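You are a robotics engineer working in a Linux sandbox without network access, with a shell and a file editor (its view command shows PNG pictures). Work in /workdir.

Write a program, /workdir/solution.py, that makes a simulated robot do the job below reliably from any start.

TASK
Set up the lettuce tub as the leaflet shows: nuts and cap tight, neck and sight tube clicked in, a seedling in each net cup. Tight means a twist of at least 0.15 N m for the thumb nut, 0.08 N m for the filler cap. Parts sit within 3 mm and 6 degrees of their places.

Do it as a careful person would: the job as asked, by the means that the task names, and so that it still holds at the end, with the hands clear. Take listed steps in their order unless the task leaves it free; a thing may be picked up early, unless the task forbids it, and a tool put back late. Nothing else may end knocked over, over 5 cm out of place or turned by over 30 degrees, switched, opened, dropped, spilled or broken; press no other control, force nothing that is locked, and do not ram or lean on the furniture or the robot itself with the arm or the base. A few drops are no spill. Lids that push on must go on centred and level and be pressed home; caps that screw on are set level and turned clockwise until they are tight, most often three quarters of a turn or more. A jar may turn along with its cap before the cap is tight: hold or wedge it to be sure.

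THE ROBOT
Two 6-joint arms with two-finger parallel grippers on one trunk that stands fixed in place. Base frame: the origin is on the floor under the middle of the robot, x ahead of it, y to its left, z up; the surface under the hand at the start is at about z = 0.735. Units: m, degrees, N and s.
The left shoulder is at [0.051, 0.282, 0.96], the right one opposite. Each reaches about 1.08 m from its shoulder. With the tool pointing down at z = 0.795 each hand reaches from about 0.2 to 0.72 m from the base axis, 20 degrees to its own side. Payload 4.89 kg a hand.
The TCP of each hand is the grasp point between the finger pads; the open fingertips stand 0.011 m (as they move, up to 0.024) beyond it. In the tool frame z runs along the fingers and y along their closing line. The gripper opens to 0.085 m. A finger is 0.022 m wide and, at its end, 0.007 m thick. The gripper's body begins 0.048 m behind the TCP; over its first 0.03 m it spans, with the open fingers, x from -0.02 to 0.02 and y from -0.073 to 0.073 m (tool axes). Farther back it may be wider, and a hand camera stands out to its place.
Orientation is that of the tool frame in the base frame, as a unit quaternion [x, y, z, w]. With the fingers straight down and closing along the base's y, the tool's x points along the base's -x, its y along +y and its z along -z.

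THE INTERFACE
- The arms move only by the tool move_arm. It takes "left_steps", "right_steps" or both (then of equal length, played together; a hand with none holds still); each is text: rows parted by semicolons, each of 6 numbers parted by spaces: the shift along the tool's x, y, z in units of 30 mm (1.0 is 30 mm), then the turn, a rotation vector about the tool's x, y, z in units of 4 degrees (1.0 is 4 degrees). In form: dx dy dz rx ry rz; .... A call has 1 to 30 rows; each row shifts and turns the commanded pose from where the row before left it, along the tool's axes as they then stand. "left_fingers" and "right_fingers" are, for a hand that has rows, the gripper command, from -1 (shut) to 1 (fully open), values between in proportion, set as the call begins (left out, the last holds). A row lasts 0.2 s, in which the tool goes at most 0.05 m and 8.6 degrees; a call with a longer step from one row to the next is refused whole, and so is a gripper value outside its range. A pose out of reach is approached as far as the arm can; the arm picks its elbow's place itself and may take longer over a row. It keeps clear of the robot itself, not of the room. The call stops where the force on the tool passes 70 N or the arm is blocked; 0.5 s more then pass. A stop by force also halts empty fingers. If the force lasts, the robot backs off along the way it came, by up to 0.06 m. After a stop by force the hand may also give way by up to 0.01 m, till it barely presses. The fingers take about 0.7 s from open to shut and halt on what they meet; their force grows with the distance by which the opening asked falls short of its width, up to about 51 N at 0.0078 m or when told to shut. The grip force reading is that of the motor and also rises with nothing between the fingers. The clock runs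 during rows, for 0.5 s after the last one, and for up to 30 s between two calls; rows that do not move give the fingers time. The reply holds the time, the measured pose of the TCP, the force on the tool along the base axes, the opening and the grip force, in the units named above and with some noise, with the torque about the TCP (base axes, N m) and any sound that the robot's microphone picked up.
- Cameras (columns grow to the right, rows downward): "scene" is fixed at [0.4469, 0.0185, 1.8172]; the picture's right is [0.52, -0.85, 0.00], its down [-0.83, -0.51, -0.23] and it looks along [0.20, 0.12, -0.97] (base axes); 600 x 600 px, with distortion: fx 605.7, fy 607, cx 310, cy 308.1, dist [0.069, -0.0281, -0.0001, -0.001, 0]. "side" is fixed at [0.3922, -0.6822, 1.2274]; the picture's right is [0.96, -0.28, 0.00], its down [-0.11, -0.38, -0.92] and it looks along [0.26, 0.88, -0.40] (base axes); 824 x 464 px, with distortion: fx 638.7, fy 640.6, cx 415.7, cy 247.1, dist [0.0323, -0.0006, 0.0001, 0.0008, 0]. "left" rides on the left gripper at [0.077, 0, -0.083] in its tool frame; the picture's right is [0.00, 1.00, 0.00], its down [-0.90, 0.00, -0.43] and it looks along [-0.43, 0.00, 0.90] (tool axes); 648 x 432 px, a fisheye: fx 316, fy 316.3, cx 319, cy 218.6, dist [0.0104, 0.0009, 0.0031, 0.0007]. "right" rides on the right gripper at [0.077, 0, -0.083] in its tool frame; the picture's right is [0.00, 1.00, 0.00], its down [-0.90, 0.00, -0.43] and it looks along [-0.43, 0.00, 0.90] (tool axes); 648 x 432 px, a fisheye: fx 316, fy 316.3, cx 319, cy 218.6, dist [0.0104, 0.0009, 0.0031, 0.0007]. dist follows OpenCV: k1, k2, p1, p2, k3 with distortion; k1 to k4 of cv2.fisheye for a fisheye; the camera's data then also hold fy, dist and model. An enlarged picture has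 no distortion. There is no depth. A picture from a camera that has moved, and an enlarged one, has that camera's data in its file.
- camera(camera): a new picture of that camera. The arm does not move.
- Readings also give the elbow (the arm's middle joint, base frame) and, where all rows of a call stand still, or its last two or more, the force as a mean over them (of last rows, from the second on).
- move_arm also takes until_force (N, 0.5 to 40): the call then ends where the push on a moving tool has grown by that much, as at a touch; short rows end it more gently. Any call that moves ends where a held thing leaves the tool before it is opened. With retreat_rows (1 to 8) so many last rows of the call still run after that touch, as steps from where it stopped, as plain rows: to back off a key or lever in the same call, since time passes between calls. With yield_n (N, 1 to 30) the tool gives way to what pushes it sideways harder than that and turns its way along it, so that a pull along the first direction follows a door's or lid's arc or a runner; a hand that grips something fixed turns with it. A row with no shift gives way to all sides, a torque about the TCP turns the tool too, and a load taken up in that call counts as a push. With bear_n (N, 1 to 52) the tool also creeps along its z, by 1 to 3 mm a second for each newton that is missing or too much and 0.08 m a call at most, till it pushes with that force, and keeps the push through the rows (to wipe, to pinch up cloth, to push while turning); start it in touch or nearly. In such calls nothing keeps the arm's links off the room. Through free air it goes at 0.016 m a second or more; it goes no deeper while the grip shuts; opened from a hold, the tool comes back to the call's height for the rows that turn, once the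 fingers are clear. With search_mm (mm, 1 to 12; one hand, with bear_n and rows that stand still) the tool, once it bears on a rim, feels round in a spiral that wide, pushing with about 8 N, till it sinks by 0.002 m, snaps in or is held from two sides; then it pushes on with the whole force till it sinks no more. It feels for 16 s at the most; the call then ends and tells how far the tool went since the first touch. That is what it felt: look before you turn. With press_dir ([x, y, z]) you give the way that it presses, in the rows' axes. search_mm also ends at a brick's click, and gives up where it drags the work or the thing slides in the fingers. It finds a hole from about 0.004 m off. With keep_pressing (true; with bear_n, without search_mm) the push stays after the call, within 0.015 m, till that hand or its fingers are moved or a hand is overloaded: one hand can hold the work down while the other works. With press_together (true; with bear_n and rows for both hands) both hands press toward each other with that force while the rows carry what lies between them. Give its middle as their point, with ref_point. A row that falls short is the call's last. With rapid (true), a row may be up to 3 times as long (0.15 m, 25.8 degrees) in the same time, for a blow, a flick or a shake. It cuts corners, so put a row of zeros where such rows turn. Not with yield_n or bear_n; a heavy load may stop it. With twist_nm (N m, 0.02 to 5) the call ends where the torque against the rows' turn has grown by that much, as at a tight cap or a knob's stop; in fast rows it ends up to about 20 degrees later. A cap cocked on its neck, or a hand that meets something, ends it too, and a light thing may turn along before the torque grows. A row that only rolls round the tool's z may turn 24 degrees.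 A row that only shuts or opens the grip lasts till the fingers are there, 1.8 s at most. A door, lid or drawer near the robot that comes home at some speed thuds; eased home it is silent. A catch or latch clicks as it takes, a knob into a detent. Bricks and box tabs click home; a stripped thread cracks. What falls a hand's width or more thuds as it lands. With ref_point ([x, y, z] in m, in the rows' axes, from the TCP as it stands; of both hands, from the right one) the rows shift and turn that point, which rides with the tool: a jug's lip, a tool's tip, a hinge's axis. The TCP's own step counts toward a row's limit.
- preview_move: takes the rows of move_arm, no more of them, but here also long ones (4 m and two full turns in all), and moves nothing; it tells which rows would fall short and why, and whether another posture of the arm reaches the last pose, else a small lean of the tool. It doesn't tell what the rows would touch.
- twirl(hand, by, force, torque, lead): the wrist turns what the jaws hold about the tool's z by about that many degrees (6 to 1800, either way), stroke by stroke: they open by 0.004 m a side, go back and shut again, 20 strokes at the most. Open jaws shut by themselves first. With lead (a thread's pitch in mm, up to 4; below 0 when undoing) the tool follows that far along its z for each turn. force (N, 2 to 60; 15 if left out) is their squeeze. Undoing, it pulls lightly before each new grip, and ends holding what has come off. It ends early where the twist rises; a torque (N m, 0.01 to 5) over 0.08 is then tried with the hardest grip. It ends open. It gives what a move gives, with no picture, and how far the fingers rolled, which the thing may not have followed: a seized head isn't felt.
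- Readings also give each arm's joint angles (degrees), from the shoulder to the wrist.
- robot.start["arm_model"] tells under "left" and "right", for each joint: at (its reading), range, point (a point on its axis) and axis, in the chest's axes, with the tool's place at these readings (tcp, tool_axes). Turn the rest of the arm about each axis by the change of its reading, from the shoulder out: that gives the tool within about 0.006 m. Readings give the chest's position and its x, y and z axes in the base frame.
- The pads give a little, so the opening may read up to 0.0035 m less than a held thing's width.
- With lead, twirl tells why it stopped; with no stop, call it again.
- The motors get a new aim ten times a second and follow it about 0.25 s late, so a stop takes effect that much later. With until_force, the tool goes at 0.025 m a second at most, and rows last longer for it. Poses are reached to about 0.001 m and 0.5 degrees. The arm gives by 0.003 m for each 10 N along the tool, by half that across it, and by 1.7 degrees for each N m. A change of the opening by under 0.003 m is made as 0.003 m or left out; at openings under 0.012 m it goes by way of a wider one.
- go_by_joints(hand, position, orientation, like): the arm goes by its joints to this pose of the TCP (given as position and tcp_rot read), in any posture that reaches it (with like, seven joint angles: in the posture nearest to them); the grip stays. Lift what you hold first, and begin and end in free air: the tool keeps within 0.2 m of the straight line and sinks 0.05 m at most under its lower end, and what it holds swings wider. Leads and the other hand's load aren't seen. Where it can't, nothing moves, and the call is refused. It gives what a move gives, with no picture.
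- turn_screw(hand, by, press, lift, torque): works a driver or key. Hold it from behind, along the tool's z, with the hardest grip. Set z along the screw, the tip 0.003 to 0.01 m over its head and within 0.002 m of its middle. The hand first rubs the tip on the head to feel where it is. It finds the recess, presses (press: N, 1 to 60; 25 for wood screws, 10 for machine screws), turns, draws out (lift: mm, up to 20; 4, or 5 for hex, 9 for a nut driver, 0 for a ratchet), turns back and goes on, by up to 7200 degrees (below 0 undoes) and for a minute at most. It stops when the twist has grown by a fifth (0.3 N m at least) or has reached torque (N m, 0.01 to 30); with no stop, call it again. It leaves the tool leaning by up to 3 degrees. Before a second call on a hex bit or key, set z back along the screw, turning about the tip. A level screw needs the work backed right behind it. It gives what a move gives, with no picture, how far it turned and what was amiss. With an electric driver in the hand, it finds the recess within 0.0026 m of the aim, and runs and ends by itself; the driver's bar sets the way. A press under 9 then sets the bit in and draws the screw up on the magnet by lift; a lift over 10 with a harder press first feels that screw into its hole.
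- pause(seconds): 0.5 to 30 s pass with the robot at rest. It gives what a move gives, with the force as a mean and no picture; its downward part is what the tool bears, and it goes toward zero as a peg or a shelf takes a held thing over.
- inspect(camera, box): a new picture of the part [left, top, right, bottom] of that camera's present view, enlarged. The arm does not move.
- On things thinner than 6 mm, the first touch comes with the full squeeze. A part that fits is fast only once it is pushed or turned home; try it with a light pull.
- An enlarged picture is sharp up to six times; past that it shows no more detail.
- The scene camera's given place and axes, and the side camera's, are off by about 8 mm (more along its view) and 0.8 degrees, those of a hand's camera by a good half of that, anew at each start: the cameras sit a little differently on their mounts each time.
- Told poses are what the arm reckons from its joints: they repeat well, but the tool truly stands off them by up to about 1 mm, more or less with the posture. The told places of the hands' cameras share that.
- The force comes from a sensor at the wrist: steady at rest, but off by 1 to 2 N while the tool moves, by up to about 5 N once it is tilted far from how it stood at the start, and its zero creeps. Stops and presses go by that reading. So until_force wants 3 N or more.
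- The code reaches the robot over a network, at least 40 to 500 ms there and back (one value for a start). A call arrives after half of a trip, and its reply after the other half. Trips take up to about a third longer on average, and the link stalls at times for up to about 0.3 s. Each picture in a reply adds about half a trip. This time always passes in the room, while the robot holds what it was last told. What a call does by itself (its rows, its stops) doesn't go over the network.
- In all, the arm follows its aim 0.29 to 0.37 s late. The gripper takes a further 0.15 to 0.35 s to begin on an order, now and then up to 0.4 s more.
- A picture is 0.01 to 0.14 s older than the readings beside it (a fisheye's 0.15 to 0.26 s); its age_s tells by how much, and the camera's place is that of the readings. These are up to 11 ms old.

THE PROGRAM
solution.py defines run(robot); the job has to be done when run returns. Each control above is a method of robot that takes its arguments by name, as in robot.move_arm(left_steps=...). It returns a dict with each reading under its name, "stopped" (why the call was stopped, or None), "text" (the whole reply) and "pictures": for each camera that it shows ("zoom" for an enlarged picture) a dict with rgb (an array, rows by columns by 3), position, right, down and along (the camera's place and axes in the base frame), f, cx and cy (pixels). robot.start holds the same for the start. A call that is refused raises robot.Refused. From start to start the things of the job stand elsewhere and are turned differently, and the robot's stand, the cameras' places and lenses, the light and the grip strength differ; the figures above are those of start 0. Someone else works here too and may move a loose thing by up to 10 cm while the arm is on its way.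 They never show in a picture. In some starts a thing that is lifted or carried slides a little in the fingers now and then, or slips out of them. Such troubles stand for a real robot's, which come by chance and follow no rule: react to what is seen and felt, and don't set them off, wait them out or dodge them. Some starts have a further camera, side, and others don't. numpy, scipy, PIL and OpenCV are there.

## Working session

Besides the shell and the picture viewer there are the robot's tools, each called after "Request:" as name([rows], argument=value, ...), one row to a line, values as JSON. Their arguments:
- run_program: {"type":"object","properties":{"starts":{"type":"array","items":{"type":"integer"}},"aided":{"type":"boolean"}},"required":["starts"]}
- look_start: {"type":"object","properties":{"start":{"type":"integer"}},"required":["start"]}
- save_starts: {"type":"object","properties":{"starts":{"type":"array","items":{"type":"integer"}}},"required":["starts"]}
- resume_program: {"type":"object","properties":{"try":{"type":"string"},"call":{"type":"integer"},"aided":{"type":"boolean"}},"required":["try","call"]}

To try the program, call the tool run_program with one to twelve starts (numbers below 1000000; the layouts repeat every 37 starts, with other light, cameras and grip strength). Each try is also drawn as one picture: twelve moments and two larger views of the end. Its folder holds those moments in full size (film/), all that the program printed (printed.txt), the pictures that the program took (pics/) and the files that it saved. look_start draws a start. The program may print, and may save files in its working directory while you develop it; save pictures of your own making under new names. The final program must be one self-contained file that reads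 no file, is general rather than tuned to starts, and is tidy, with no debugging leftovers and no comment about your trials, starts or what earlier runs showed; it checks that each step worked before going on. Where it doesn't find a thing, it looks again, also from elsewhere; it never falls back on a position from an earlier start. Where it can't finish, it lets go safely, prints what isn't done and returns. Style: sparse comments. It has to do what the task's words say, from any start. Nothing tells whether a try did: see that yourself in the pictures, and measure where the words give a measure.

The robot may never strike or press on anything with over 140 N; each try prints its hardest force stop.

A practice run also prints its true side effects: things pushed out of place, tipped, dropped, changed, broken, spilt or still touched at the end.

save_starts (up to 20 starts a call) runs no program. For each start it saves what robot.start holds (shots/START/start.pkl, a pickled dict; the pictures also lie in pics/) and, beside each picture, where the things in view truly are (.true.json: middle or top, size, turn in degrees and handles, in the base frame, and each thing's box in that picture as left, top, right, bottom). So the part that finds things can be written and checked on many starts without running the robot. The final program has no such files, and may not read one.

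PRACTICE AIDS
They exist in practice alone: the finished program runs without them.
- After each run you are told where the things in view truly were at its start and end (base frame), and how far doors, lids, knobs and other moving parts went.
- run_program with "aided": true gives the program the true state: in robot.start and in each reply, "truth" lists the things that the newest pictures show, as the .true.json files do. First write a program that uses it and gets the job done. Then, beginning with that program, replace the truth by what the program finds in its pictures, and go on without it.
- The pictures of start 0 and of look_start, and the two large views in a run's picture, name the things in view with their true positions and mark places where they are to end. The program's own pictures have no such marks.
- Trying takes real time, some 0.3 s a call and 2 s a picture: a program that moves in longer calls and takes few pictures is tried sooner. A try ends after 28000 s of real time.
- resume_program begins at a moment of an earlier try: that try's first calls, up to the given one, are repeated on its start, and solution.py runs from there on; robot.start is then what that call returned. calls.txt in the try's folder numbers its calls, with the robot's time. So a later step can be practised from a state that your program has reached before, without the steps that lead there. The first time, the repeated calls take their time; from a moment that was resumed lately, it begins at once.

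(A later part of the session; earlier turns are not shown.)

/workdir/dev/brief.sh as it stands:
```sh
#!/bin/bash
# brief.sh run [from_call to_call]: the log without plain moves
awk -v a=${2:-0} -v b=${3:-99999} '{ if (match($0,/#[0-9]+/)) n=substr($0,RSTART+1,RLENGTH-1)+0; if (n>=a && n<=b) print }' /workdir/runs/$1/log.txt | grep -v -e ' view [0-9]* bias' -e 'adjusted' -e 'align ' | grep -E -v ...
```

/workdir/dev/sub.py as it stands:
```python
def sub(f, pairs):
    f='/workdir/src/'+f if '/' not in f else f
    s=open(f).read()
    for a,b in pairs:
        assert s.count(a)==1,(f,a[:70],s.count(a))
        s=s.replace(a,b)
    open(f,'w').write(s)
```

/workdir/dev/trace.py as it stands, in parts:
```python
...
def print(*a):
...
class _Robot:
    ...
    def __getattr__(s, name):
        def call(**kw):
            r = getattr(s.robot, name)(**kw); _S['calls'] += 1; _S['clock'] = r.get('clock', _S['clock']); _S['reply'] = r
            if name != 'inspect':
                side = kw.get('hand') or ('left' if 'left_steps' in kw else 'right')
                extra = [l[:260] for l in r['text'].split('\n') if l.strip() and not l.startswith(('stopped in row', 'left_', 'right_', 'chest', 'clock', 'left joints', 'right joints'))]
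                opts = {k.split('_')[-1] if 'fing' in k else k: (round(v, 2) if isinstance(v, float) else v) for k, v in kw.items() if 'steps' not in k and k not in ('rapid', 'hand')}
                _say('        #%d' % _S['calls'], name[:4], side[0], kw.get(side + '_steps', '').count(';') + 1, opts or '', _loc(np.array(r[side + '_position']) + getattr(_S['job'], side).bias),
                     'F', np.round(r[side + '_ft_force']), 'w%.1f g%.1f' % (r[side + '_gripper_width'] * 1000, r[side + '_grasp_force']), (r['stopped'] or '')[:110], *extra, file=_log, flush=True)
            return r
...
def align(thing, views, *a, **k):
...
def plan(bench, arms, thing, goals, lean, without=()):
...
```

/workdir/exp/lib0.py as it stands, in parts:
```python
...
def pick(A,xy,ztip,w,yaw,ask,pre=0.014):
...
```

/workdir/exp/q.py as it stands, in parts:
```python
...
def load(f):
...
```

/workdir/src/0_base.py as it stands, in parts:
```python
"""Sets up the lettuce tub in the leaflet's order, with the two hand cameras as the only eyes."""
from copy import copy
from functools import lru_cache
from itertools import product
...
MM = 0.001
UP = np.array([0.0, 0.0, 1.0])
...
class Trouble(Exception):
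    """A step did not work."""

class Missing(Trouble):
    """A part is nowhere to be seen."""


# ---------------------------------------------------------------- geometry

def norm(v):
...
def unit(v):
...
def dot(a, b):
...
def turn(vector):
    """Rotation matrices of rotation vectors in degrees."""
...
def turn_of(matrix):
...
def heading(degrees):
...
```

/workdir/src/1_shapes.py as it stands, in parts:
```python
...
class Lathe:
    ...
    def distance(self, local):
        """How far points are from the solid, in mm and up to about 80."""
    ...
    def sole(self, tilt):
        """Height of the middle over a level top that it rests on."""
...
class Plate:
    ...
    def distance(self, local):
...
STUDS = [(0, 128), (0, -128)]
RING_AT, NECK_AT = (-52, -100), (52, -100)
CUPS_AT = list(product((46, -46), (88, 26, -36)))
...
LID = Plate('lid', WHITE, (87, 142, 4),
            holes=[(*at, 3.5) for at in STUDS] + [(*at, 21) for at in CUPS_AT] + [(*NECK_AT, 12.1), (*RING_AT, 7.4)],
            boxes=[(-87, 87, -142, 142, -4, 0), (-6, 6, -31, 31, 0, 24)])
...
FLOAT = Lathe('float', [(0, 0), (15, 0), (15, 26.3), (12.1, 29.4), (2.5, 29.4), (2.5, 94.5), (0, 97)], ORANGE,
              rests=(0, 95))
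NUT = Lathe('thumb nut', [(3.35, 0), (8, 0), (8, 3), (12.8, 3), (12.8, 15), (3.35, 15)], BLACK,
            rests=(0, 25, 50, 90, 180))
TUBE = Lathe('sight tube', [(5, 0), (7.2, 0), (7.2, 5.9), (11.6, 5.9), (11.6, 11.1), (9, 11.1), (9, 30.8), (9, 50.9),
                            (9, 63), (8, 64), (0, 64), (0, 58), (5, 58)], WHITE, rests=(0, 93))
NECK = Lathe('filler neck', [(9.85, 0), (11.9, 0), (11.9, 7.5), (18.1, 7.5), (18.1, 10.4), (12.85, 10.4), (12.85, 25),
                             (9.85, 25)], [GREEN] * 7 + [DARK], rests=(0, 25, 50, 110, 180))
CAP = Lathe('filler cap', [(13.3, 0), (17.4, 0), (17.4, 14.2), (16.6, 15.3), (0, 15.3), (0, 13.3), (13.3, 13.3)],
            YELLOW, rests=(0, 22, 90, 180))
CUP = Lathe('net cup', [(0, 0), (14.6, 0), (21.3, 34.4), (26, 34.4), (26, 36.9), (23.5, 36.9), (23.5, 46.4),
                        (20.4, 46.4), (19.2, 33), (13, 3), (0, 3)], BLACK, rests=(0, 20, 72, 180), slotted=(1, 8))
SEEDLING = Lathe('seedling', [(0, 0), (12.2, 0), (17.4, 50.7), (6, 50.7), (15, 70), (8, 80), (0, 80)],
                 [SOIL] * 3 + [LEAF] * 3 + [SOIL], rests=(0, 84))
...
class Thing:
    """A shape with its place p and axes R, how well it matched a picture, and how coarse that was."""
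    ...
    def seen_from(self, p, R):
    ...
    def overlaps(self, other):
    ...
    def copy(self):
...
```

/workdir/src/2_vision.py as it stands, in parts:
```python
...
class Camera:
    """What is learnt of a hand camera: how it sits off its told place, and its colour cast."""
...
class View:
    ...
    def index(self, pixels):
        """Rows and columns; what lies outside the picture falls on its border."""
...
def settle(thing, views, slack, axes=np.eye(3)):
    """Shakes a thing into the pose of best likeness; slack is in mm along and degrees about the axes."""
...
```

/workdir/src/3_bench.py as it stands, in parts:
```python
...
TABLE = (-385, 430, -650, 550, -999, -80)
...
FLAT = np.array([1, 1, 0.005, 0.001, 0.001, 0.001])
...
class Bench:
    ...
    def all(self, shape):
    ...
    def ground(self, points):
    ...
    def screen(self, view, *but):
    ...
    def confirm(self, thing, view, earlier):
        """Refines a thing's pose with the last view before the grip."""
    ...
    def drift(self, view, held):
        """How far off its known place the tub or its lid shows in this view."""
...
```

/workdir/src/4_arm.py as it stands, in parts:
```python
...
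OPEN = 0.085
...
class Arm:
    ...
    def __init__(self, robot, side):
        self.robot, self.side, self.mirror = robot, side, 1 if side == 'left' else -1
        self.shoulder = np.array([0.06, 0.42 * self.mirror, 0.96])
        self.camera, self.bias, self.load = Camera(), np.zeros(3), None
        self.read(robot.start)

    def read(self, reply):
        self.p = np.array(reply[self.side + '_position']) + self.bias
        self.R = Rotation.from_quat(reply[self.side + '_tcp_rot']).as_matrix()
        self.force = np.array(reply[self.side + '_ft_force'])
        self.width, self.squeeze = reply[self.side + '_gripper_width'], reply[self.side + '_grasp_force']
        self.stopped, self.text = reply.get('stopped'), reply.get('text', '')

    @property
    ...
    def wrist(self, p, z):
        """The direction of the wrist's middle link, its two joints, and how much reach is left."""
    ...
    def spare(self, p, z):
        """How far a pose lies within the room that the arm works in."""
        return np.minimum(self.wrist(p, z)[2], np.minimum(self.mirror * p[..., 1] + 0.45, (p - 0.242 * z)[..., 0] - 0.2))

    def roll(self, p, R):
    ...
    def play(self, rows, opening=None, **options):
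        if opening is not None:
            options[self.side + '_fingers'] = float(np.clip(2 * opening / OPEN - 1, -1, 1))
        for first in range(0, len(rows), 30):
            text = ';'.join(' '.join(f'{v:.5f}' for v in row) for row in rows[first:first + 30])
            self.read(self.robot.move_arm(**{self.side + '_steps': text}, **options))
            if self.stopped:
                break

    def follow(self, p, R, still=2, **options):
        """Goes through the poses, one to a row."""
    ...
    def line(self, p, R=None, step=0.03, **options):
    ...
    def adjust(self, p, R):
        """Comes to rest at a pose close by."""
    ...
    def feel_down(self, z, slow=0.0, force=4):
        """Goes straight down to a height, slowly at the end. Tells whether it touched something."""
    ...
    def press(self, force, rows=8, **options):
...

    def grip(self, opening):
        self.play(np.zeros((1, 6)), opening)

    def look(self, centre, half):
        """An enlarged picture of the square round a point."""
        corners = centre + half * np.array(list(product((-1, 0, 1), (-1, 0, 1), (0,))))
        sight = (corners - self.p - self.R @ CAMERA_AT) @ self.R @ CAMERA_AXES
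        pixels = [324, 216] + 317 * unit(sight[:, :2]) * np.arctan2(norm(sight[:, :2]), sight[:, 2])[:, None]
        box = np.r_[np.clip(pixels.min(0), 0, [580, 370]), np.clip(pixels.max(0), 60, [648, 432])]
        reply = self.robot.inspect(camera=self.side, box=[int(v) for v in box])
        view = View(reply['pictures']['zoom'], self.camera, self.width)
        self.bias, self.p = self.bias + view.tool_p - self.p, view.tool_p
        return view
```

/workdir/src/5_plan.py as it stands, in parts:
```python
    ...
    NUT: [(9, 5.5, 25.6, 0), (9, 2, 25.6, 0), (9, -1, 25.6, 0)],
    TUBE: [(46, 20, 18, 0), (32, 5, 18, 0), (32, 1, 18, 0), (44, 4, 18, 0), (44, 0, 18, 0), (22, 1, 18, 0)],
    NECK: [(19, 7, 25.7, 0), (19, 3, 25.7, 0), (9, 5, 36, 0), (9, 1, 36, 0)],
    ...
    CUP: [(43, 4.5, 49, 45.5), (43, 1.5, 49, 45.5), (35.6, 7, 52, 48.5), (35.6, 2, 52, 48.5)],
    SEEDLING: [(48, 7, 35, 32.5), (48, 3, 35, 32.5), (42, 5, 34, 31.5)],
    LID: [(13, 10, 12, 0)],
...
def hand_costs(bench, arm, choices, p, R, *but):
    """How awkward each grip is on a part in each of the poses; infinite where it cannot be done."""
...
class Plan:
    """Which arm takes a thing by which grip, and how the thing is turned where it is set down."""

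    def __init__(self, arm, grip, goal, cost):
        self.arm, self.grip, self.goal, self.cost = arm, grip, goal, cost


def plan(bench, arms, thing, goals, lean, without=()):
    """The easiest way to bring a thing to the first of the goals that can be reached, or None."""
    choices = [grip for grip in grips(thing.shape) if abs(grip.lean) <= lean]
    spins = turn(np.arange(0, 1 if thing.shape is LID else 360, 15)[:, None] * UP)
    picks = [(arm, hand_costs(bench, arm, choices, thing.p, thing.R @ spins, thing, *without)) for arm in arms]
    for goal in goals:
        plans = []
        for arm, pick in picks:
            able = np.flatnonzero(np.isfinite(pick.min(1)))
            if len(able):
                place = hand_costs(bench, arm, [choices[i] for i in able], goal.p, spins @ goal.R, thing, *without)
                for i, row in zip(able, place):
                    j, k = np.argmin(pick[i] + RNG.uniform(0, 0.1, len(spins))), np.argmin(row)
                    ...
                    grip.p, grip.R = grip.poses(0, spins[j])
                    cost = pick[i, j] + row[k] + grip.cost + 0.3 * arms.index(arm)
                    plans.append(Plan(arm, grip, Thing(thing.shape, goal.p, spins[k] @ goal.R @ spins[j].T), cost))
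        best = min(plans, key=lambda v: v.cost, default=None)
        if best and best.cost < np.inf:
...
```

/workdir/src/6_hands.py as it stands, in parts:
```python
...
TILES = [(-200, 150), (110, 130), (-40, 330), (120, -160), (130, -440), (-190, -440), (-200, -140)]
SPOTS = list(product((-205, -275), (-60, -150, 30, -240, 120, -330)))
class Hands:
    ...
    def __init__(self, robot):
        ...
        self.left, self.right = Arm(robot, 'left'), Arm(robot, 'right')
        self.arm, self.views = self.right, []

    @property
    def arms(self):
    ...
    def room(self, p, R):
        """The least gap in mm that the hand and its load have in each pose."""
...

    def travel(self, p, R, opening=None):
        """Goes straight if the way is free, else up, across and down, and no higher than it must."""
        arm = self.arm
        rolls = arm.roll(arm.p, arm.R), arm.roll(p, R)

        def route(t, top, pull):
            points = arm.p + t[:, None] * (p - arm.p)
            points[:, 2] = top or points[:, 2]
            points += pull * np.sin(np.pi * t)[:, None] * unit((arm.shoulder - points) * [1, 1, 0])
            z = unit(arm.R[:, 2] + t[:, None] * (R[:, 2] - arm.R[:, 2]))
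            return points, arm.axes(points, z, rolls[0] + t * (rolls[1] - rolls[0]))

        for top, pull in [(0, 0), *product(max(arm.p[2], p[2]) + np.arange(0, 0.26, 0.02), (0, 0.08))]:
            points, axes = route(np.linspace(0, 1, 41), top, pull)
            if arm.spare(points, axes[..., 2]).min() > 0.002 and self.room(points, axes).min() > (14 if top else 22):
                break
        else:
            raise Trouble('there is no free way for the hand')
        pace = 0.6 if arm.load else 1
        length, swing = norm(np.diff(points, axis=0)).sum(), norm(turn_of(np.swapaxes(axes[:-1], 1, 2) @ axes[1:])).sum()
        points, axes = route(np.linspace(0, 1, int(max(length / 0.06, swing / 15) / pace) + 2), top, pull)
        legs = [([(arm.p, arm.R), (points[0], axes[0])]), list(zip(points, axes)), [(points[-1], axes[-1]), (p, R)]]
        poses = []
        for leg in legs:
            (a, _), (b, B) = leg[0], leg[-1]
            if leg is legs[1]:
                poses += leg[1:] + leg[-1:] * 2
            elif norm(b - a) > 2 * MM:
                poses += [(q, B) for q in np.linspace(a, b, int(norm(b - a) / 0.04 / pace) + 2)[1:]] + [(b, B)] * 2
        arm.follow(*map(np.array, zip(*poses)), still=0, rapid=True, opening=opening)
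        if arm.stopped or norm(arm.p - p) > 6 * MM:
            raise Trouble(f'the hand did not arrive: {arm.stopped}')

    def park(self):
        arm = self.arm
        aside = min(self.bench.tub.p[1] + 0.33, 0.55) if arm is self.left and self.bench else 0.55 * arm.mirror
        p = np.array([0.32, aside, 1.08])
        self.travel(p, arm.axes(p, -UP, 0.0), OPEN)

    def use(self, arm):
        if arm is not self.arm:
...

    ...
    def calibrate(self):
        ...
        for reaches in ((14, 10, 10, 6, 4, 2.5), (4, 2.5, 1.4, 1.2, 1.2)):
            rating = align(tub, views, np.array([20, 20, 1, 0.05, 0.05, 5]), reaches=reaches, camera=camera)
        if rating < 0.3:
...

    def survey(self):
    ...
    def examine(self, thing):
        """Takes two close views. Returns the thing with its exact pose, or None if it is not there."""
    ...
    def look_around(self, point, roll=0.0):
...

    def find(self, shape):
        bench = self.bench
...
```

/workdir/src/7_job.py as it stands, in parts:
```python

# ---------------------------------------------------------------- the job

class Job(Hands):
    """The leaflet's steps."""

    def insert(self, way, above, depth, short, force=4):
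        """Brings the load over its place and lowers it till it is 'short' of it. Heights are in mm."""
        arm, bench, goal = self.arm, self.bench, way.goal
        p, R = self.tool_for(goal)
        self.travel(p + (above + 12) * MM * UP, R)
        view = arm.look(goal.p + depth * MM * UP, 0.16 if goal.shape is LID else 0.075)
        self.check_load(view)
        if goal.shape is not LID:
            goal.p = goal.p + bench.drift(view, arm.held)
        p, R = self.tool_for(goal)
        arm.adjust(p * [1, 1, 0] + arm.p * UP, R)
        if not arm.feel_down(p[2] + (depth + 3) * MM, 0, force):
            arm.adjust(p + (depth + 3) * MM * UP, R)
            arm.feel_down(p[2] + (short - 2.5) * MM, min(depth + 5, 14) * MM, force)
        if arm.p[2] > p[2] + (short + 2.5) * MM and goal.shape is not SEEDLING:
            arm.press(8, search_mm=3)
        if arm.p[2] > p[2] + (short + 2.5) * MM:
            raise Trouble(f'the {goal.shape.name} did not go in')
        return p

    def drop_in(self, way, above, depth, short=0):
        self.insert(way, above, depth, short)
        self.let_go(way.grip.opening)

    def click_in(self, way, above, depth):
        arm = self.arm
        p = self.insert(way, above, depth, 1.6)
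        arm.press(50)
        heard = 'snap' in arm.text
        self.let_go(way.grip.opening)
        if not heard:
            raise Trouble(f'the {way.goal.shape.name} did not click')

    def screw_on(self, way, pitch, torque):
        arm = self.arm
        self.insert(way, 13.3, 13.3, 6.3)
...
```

```bash
cd /workdir && python3 - <<'EOF'
exec(open('dev/sub.py').read())
sub('4_arm.py',[
("""        self.camera, self.bias, self.load = Camera(), np.zeros(3), None
""","""        self.camera, self.bias, self.load, self.sounds = Camera(), np.zeros(3), None, []
"""),
("""        self.stopped, self.text = reply.get('stopped'), reply.get('text', '')
""","""        self.stopped = reply.get('stopped') or ''
        self.sounds += re.findall('snap|pop', str(reply.get('heard')))

    def call(self, control, **arguments):
        try:
            return getattr(self.robot, control)(**arguments)
        except self.robot.Refused as refusal:
            raise Trouble(f'the robot refused: {refusal}') from refusal
"""),
("""        return np.minimum(self.wrist(p, z)[2], np.minimum(self.mirror * p[..., 1] + 0.45, (p - 0.242 * z)[..., 0] - 0.2))
""","""        wrist = (p - 0.242 * z)[..., :2]
        own, other = (norm(wrist - self.shoulder[:2] * [1, side]) for side in (1, -1))
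        return np.min([self.wrist(p, z)[2], wrist[..., 0] - 0.21, self.mirror * wrist[..., 1] + 0.28,
                       own - 0.295, other - 0.35], 0)
"""),
("""            self.read(self.robot.move_arm(**{self.side + '_steps': text}, **options))
""","""            self.read(self.call('move_arm', **{self.side + '_steps': text}, **options))
"""),
("""    def grip(self, opening):
        self.play(np.zeros((1, 6)), opening)
""","""    def grip(self, opening):
        self.play(np.zeros((1, 6)), opening)

    def twirl(self, by, lead, **options):
        \"\"\"Returns how far in mm the turns made would take a thread.\"\"\"
        reply = self.call('twirl', hand=self.side, by=by, lead=lead, force=20, **options)
        self.read(reply)
        return abs(float(reply.get('fingers rolled', 0)) * lead) / 360
"""),
("reply = self.robot.inspect(camera","reply = self.call('inspect', camera"),
])
sub('0_base.py',[("from copy import copy\n","import re\nfrom copy import copy\n")])
sub('5_plan.py',[
("""    TUBE: [(46, 20, 18, 0), (32, 5, 18, 0), (32, 1, 18, 0), (44, 4, 18, 0), (44, 0, 18, 0), (22, 1, 18, 0)],""",
"""    TUBE: [(46, 20, 18, 0), (32, 5, 18, 0), (32, 1, 18, 0), (44, 4, 18, 0), (44, 0, 18, 0), (22, 1, 18, 0),
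           (38, -1.5, 18, 0)],"""),
("SEEDLING: [(48, 7, 35, 32.5), (48, 3, 35, 32.5), (42, 5, 34, 31.5)],","SEEDLING: [(48, 7, 34.5, 32.2), (48, 3, 34.5, 32.2), (42, 5, 33.5, 31.2)],"),
("""    def __init__(self, arm, grip, goal, cost):
        self.arm, self.grip, self.goal, self.cost = arm, grip, goal, cost
""","""    def __init__(self, arm, grip, thing, goal, cost):
        self.arm, self.grip, self.thing, self.goal, self.cost = arm, grip, thing, goal, cost
"""),
("""    picks = [(arm, hand_costs(bench, arm, choices, thing.p, thing.R @ spins, thing, *without)) for arm in arms]
""","""    leaves = np.abs(spins[:, 0, 1]) * (thing.shape is SEEDLING and thing.tilt < 1)
    leaves = np.where(leaves < 0.75, 6 * leaves ** 2, np.inf)
    picks = [(arm, leaves + hand_costs(bench, arm, choices, thing.p, thing.R @ spins, thing, *without)) for arm in arms]
"""),
("""                    cost = pick[i, j] + row[k] + grip.cost + 0.3 * arms.index(arm)
                    plans.append(Plan(arm, grip, Thing(thing.shape, goal.p, spins[k] @ goal.R @ spins[j].T), cost))
""","""                    end = Thing(thing.shape, goal.p, spins[k] @ goal.R @ spins[j].T)
                    plans.append(Plan(arm, grip, thing, end, pick[i, j] + row[k] + grip.cost + 0.3 * arms.index(arm)))
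"""),
])
s=open('src/6_hands.py').read()
a=s.index("    def travel("); b=s.index("    def use(")
s=s[:a]+'''    def travel(self, p, R, opening=None):
        """Goes straight if the way is free, else up, across and down, and no higher than it must."""
        arm = self.arm
        rolls = arm.roll(arm.p, arm.R), arm.roll(p, R)

        def route(count, top, bow):
            t = np.linspace(0, 1, count)
            points = arm.p + t[:, None] * (p - arm.p)
            points[:, 2] = np.linspace(max(arm.p[2], top), max(p[2], top), count)
            points += bow * np.sin(np.pi * t)[:, None] * unit((arm.shoulder - points) * [1, 1, 0])
            z = unit(arm.R[:, 2] + t[:, None] * (R[:, 2] - arm.R[:, 2]))
            return points, arm.axes(points, z, rolls[0] + t * (rolls[1] - rolls[0]))

        spare = min(arm.spare(arm.p, arm.R[:, 2]) - 0.005, 0.002)
        for top, bow in product(min(arm.p[2], p[2]) + np.arange(0, 0.4, 0.02), (0, 0.08, -0.08)):
            points, axes = route(41, top, bow)
            if arm.spare(points, axes[..., 2]).min() > spare and self.room(points, axes).min() > 16:
                break
        else:
            raise Trouble('there is no free way for the hand')
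        pace = 0.6 if arm.load else 1
        length = norm(np.diff(points, axis=0)).sum()
        swing = norm(turn_of(np.swapaxes(axes[:-1], 1, 2) @ axes[1:])).sum()
        across = list(zip(*route(int(max(length / 0.06, swing / 15) / pace) + 2, top, bow)))

        def upright(a, b, axes):
            count = int(norm(b - a) / 0.04 / pace) + 2
            return [(q, axes) for q in [*np.linspace(a, b, count)[1:], b, b]] if norm(b - a) > MM else []

        poses = upright(arm.p, *across[0]) + across[1:] + across[-1:] * 2 + upright(across[-1][0], p, R)
        arm.follow(*map(np.array, zip(*poses)), still=0, rapid=True, opening=opening)
        if arm.stopped or norm(arm.p - p) > 6 * MM:
            raise Trouble(f'the hand did not arrive ({arm.stopped})')

    def park(self):
        arm = self.arm
        aside = min(self.bench.tub.p[1] + 0.33, 0.55) if arm is self.left and self.bench else 0.55 * arm.mirror
        p = np.array([0.37, aside, 1.08])
        self.travel(p, arm.axes(p, -UP, 0.0), OPEN)

'''+s[b:]
a=s.index("    def find(self, shape)")
s=s[:a]+'''    def flops(self, thing):
        return sum(thing.shape is other.shape and thing.overlaps(other) for other in self.flopped)

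    def find(self, shape):
        """Examines the handiest part of a kind, and searches the table if none is known."""
        bench = self.bench
        places = [(bench.tub.at(x, y, -75), roll) for roll in (80.0, -80.0) for x, y in TILES + [(0, 0), (-200, 400)]]
        for _ in range(30):
            known = [t for t in bench.all(shape) if self.flops(t) < 2 or not places]
            if known:
                thing = min(known, key=lambda t: norm(t.p - bench.tub.p) - t.score + self.flops(t) + t.tilt / 200)
                found = self.examine(thing)
                if found:
                    return found
                self.flopped.append(thing.copy())
                self.look_around(thing.middle)
            elif places:
                self.look_around(*places.pop(0))
        raise Trouble(f'no {shape.name} is in sight')

    def take(self, way):
        bench, arm, grip, thing, shape = self.bench, way.arm, way.grip, way.thing, way.thing.shape
        self.use(arm)
        p, R = grip.poses(thing.p, thing.R)
        self.travel(p + 0.055 * UP, R, grip.opening)
        self.way = way
        bench.confirm(thing, arm.look(thing.middle, max(0.06, shape.radius)), self.views)
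        self.flopped.append(thing.copy())
        p, R = grip.poses(thing.p, thing.R)
        arm.adjust(p * [1, 1, 0] + arm.p * UP, R)
        if arm.feel_down(p[2], 6 * MM, 5):
            raise Trouble(f'the fingers met something at the {shape.name}')
        arm.adjust(p, R)
        if shape is SEEDLING:
            arm.grip(grip.ask + 4.5 * MM)
        arm.grip(grip.ask)
        if abs(arm.width - grip.width) > 6 * MM or arm.squeeze < 3 and shape is not SEEDLING:
            raise Trouble(f'the grip missed the {shape.name}')
        self.flopped.pop()
        arm.load = thing.seen_from(arm.p + R[:, 1] * dot(R[:, 1], p - arm.p), R)
        if thing in bench.loose:
            bench.loose.remove(thing)
        self.lift()

    def lift(self):
        """Lifts the load, and first draws it out from under a neighbour if need be."""
        arm = self.arm
        column = arm.held.hull + np.arange(3, 60, 6)[:, None, None] * MM * UP
        shifts = np.r_[[0 * UP], 12 * MM * heading(np.arange(0, 360, 45.0))]
        gaps = [min([t.distance(column + shift).min() for t in self.bench.loose], default=9) for shift in shifts]
        if gaps[0] < 1.5 * (1 + (arm.load.shape is LID)) and max(gaps) > gaps[0] + 2:
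            arm.line(arm.p + 4 * MM * UP)
            arm.line(arm.p + shifts[np.argmax(gaps)], step=0.004)
        arm.line(arm.p + 0.025 * UP, step=0.008, still=0)
        if arm.stopped:
            raise Trouble(f'the {arm.load.shape.name} did not come up ({arm.stopped})')

    def tool_for(self, goal):
        R = goal.R @ self.arm.load.R.T
        return goal.p - R @ self.arm.load.p, R

    def check_load(self, view):
        """Refits the load in the fingers."""
        arm = self.arm
        held = arm.held
        view.screen([])
        slack = np.array([1.5, 0.3, 1.5, 0.3, 4, 0.3])
        settle(held, [view], slack, arm.R)
        align(held, [view], slack, arm.R)
        return held

    def holding(self):
        arm = self.arm
        if arm.load and arm.load.shape is SEEDLING:
            return self.check_load(arm.look(arm.held.middle, 0.06)).score > 0.5
        return arm.load and arm.squeeze > 3 and arm.width > 3 * MM

    def let_go(self):
        arm = self.arm
        arm.grip(self.way.grip.opening)
        arm.load = self.way = None
        arm.line(arm.p + 0.06 * UP, step=0.015, still=0)

    def free_spots(self, shape, tilt):
        bench = self.bench
        spots = [bench.tub.at(x, y, TABLE[5]) for x, y in SPOTS]
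        spots = [p for p in spots if all(norm(t.middle - p) > 0.075 + t.shape.height / 2 for t in bench.loose)]
        R = turn([0, tilt, 0])
        return [Thing(shape, p + shape.sole(tilt) * UP - R @ shape.middle, R) for p in spots[:4]]

    def put_down(self, goal):
        arm = self.arm
        p, R = self.tool_for(goal)
        self.travel(p + 0.03 * UP, R)
        self.check_load(arm.look(arm.held.middle, 0.06))
        arm.feel_down(p[2] - (1 if goal.shape is SEEDLING else 5) * MM, 10 * MM, 3)
        thing = goal.copy()
        self.let_go()
        thing.score = 1.0
        if thing.shape is not LID:
            self.bench.loose.append(thing)

    def set_aside(self, thing, depth=0):
        """Stands a thing on a free spot, or else lays it there, or else clears a neighbour away."""
        bench, shape = self.bench, thing.shape
        goals = self.free_spots(shape, 0) + self.free_spots(shape, min(shape.rests, key=lambda t: abs(t - 90)))
        way = plan(bench, self.arms, thing, goals, 180)
        if way:
            self.take(way)
            self.put_down(way.goal)
            return
        others = sorted(set(bench.loose) - {thing}, key=lambda t: t.distance(thing.hull).min())[:3]
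        for count in range(1, len(others) + 1) if depth < 2 else ():
            if plan(bench, self.arms, thing, goals, 180, others[:count]):
                other = self.examine(others[count - 1])
                return other and self.set_aside(other, depth + 1)
        self.flopped.append(thing.copy())
        raise Trouble(f'no grip fits the {shape.name} where it lies')

    def fetch(self, goal, lean):
        """Ends with a part in the hand, held so that it can go to the goal."""
        bench, shape = self.bench, goal.shape
        for _ in range(10):
            thing = self.find(shape)
            way = (thing.tilt < 1 or shape is LID) and plan(bench, self.arms, thing, [goal], lean)
            if way:
                return self.take(way)
            if thing.tilt < 1 and not self.flops(thing) and len(bench.all(shape)) > 1:
                self.flopped.append(thing.copy())
            elif shape is not LID:
                self.set_aside(thing)
        raise Trouble(f'the {shape.name} would not come to hand')

    def recover(self):
        """Puts back what the hand still holds, frees the hand and looks at what lies about."""
        arm = self.arm
        if self.way and self.holding():
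            arm.line(arm.p + 0.04 * UP, step=0.008)
            self.put_down(self.way.thing)
        elif self.way:
            self.let_go()
        self.look_around(arm.p * [1, 1, 0] + self.bench.ground(arm.p) * UP)
'''
s=s.replace("""        self.arm, self.views = self.right, []
""","""        self.arm, self.way, self.views, self.flopped = self.right, None, [], []
""")
s=s.replace("np.array([20, 20, 1, 0.05, 0.05, 5])","np.array([20, 20, 1, 0.001, 0.001, 5])")
open('src/6_hands.py','w').write(s)
sub('0_base.py',[('''class Missing(Trouble):
    """A part is nowhere to be seen."""


''','')])
open('src/7_job.py','w').write('''

# ---------------------------------------------------------------- the job

class Job(Hands):
    """The leaflet's steps. Heights are in mm over a part's final place."""

    def insert(self, above, rim, rest):
        """Brings the load in from above, past the height where a rim may catch it, to where it comes to rest."""
        arm, bench, goal = self.arm, self.bench, self.way.goal
        p, R = self.tool_for(goal)
        self.travel(p + (above + 12) * MM * UP, R)
        view = arm.look(goal.p + rim * MM * UP, 0.16 if goal.shape is LID else 0.075)
        self.check_load(view)
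        if goal.shape is not LID:
            goal.p = goal.p + bench.drift(view, arm.held)
        p, R = self.tool_for(goal)
        arm.adjust(p * [1, 1, 0] + arm.p * UP, R)
        if not arm.feel_down(p[2] + (rim + 3) * MM):
            arm.adjust(p + (rim + 3) * MM * UP, R)
            arm.feel_down(p[2] + (rest - 2.5) * MM, min(rim + 5, 14) * MM)
        if 'left the tool' in arm.stopped:
            raise Trouble(f'the {goal.shape.name} left the fingers')
        caught = p[2] + (rest + min((rim - rest) / 2, 5)) * MM
        if arm.p[2] > caught and goal.shape is not SEEDLING:
            arm.press(8, search_mm=4)
        if arm.p[2] > caught + 1.5 * MM:
            raise Trouble(f'the {goal.shape.name} did not go in')

    def drop_in(self, above, rim, rest=0):
        self.insert(above, rim, rest)
        self.let_go()

    def click_in(self, above, rim):
        arm = self.arm
        self.insert(above, rim, 1.6)
        arm.sounds = []
        for search in ({}, {'search_mm': 4}):
            arm.press(50, **search)
            if arm.sounds[-1:] == ['snap']:
                return self.let_go()
        raise Trouble(f'the {arm.load.shape.name} did not click')

    def screw_on(self, pitch, torque):
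        arm, gone = self.arm, 0
        arm.sounds = ['snap']
        self.insert(13.3, 13.3, 6.3)
        for _ in range(6):
            if arm.sounds[-1] == 'pop':
                arm.grip(self.way.grip.ask)
                arm.press(50)
            gone += arm.twirl(1800, pitch, torque=torque)
            tight = 'torque asked' in arm.stopped and arm.sounds[-1] == 'snap'
            if tight or gone > 11:
                break
        if tight and gone > 4.5:
            return self.let_go()
        for _ in range(4):
            arm.twirl(-1800, -pitch)
            if arm.stopped:
                break
        arm.grip(self.way.grip.ask)
        raise Trouble(f'the {arm.load.shape.name} did not run down its thread')

    def steps(self):
        """Each part, its place, how far the fingers may lean on it, and how it is fitted."""
        yield FLOAT, (*RING_AT, -67.5), 10, lambda: self.drop_in(10, 10)
        yield LID, (0, 0, 5), 0, lambda: self.drop_in(29, 17)
        for at in STUDS:
            yield NUT, (*at, -0.5), 0, lambda: self.screw_on(1, 0.25)
        yield TUBE, (*RING_AT, -5.9), 0, lambda: self.click_in(30.5, 5.9)
        yield NECK, (*NECK_AT, -7.5), 0, lambda: self.click_in(7.5, 7.5)
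        yield CAP, (*NECK_AT, 4.2), 0, lambda: self.screw_on(2, 0.13)
        for at in CUPS_AT:
            yield CUP, (*at, -34.4), 20, lambda: self.drop_in(34.4, 34.4)
        for at in CUPS_AT:
            yield SEEDLING, (*at, -27), 20, lambda: self.drop_in(39, 39, 2.5)

    def assemble(self):
        bench = self.bench
        for shape, at, lean, method in self.steps():
            base = bench.lid if bench.closed else bench.tub
            goal = Thing(shape, base.at(*at), base.R)
            for attempt in range(6):
                try:
                    if attempt:
                        self.recover()
                    self.fetch(goal, lean)
                    method()
                    break
                except Trouble as trouble:
                    print(f'Trying again: {trouble}.')
            else:
                raise Trouble(f'the {shape.name} is not in place')
            if shape is LID:
                bench.lid = goal
                self.seat_lid()
            else:
                self.arm.look(goal.middle, 0.06)
            bench.fitted.append(goal)

    def seat_lid(self):
        bench = self.bench
        views = [self.view(bench.lid.p, 0.16, 0.16, roll) for roll in (60, -60)]
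        align(bench.lid, views, 2 * FLAT + [0, 0, 0, 0, 0, 1])


def run(robot):
    job = Job(robot)
    try:
        job.survey()
        job.assemble()
        for roll in (0, 120, -120):
            job.view(job.bench.lid.p, 0.16, 0.2, roll)
    except Trouble as trouble:
        print(f'Not done: {trouble}.')
        job.recover()
    job.park()
''')
sub('dev/trace.py',[("opts = {k","extra += ['HEARD %r' % r['heard']] * ('heard' in r)\n                opts = {k"),
("l.startswith(('stopped in row',","l.startswith(('stopped', 'heard',")])
EOF
sed -i 's/\[:110\], \*extra/[:75], *extra/' dev/trace.py; ./build.sh dev/trace.py
```

```text
1512 solution.py
```

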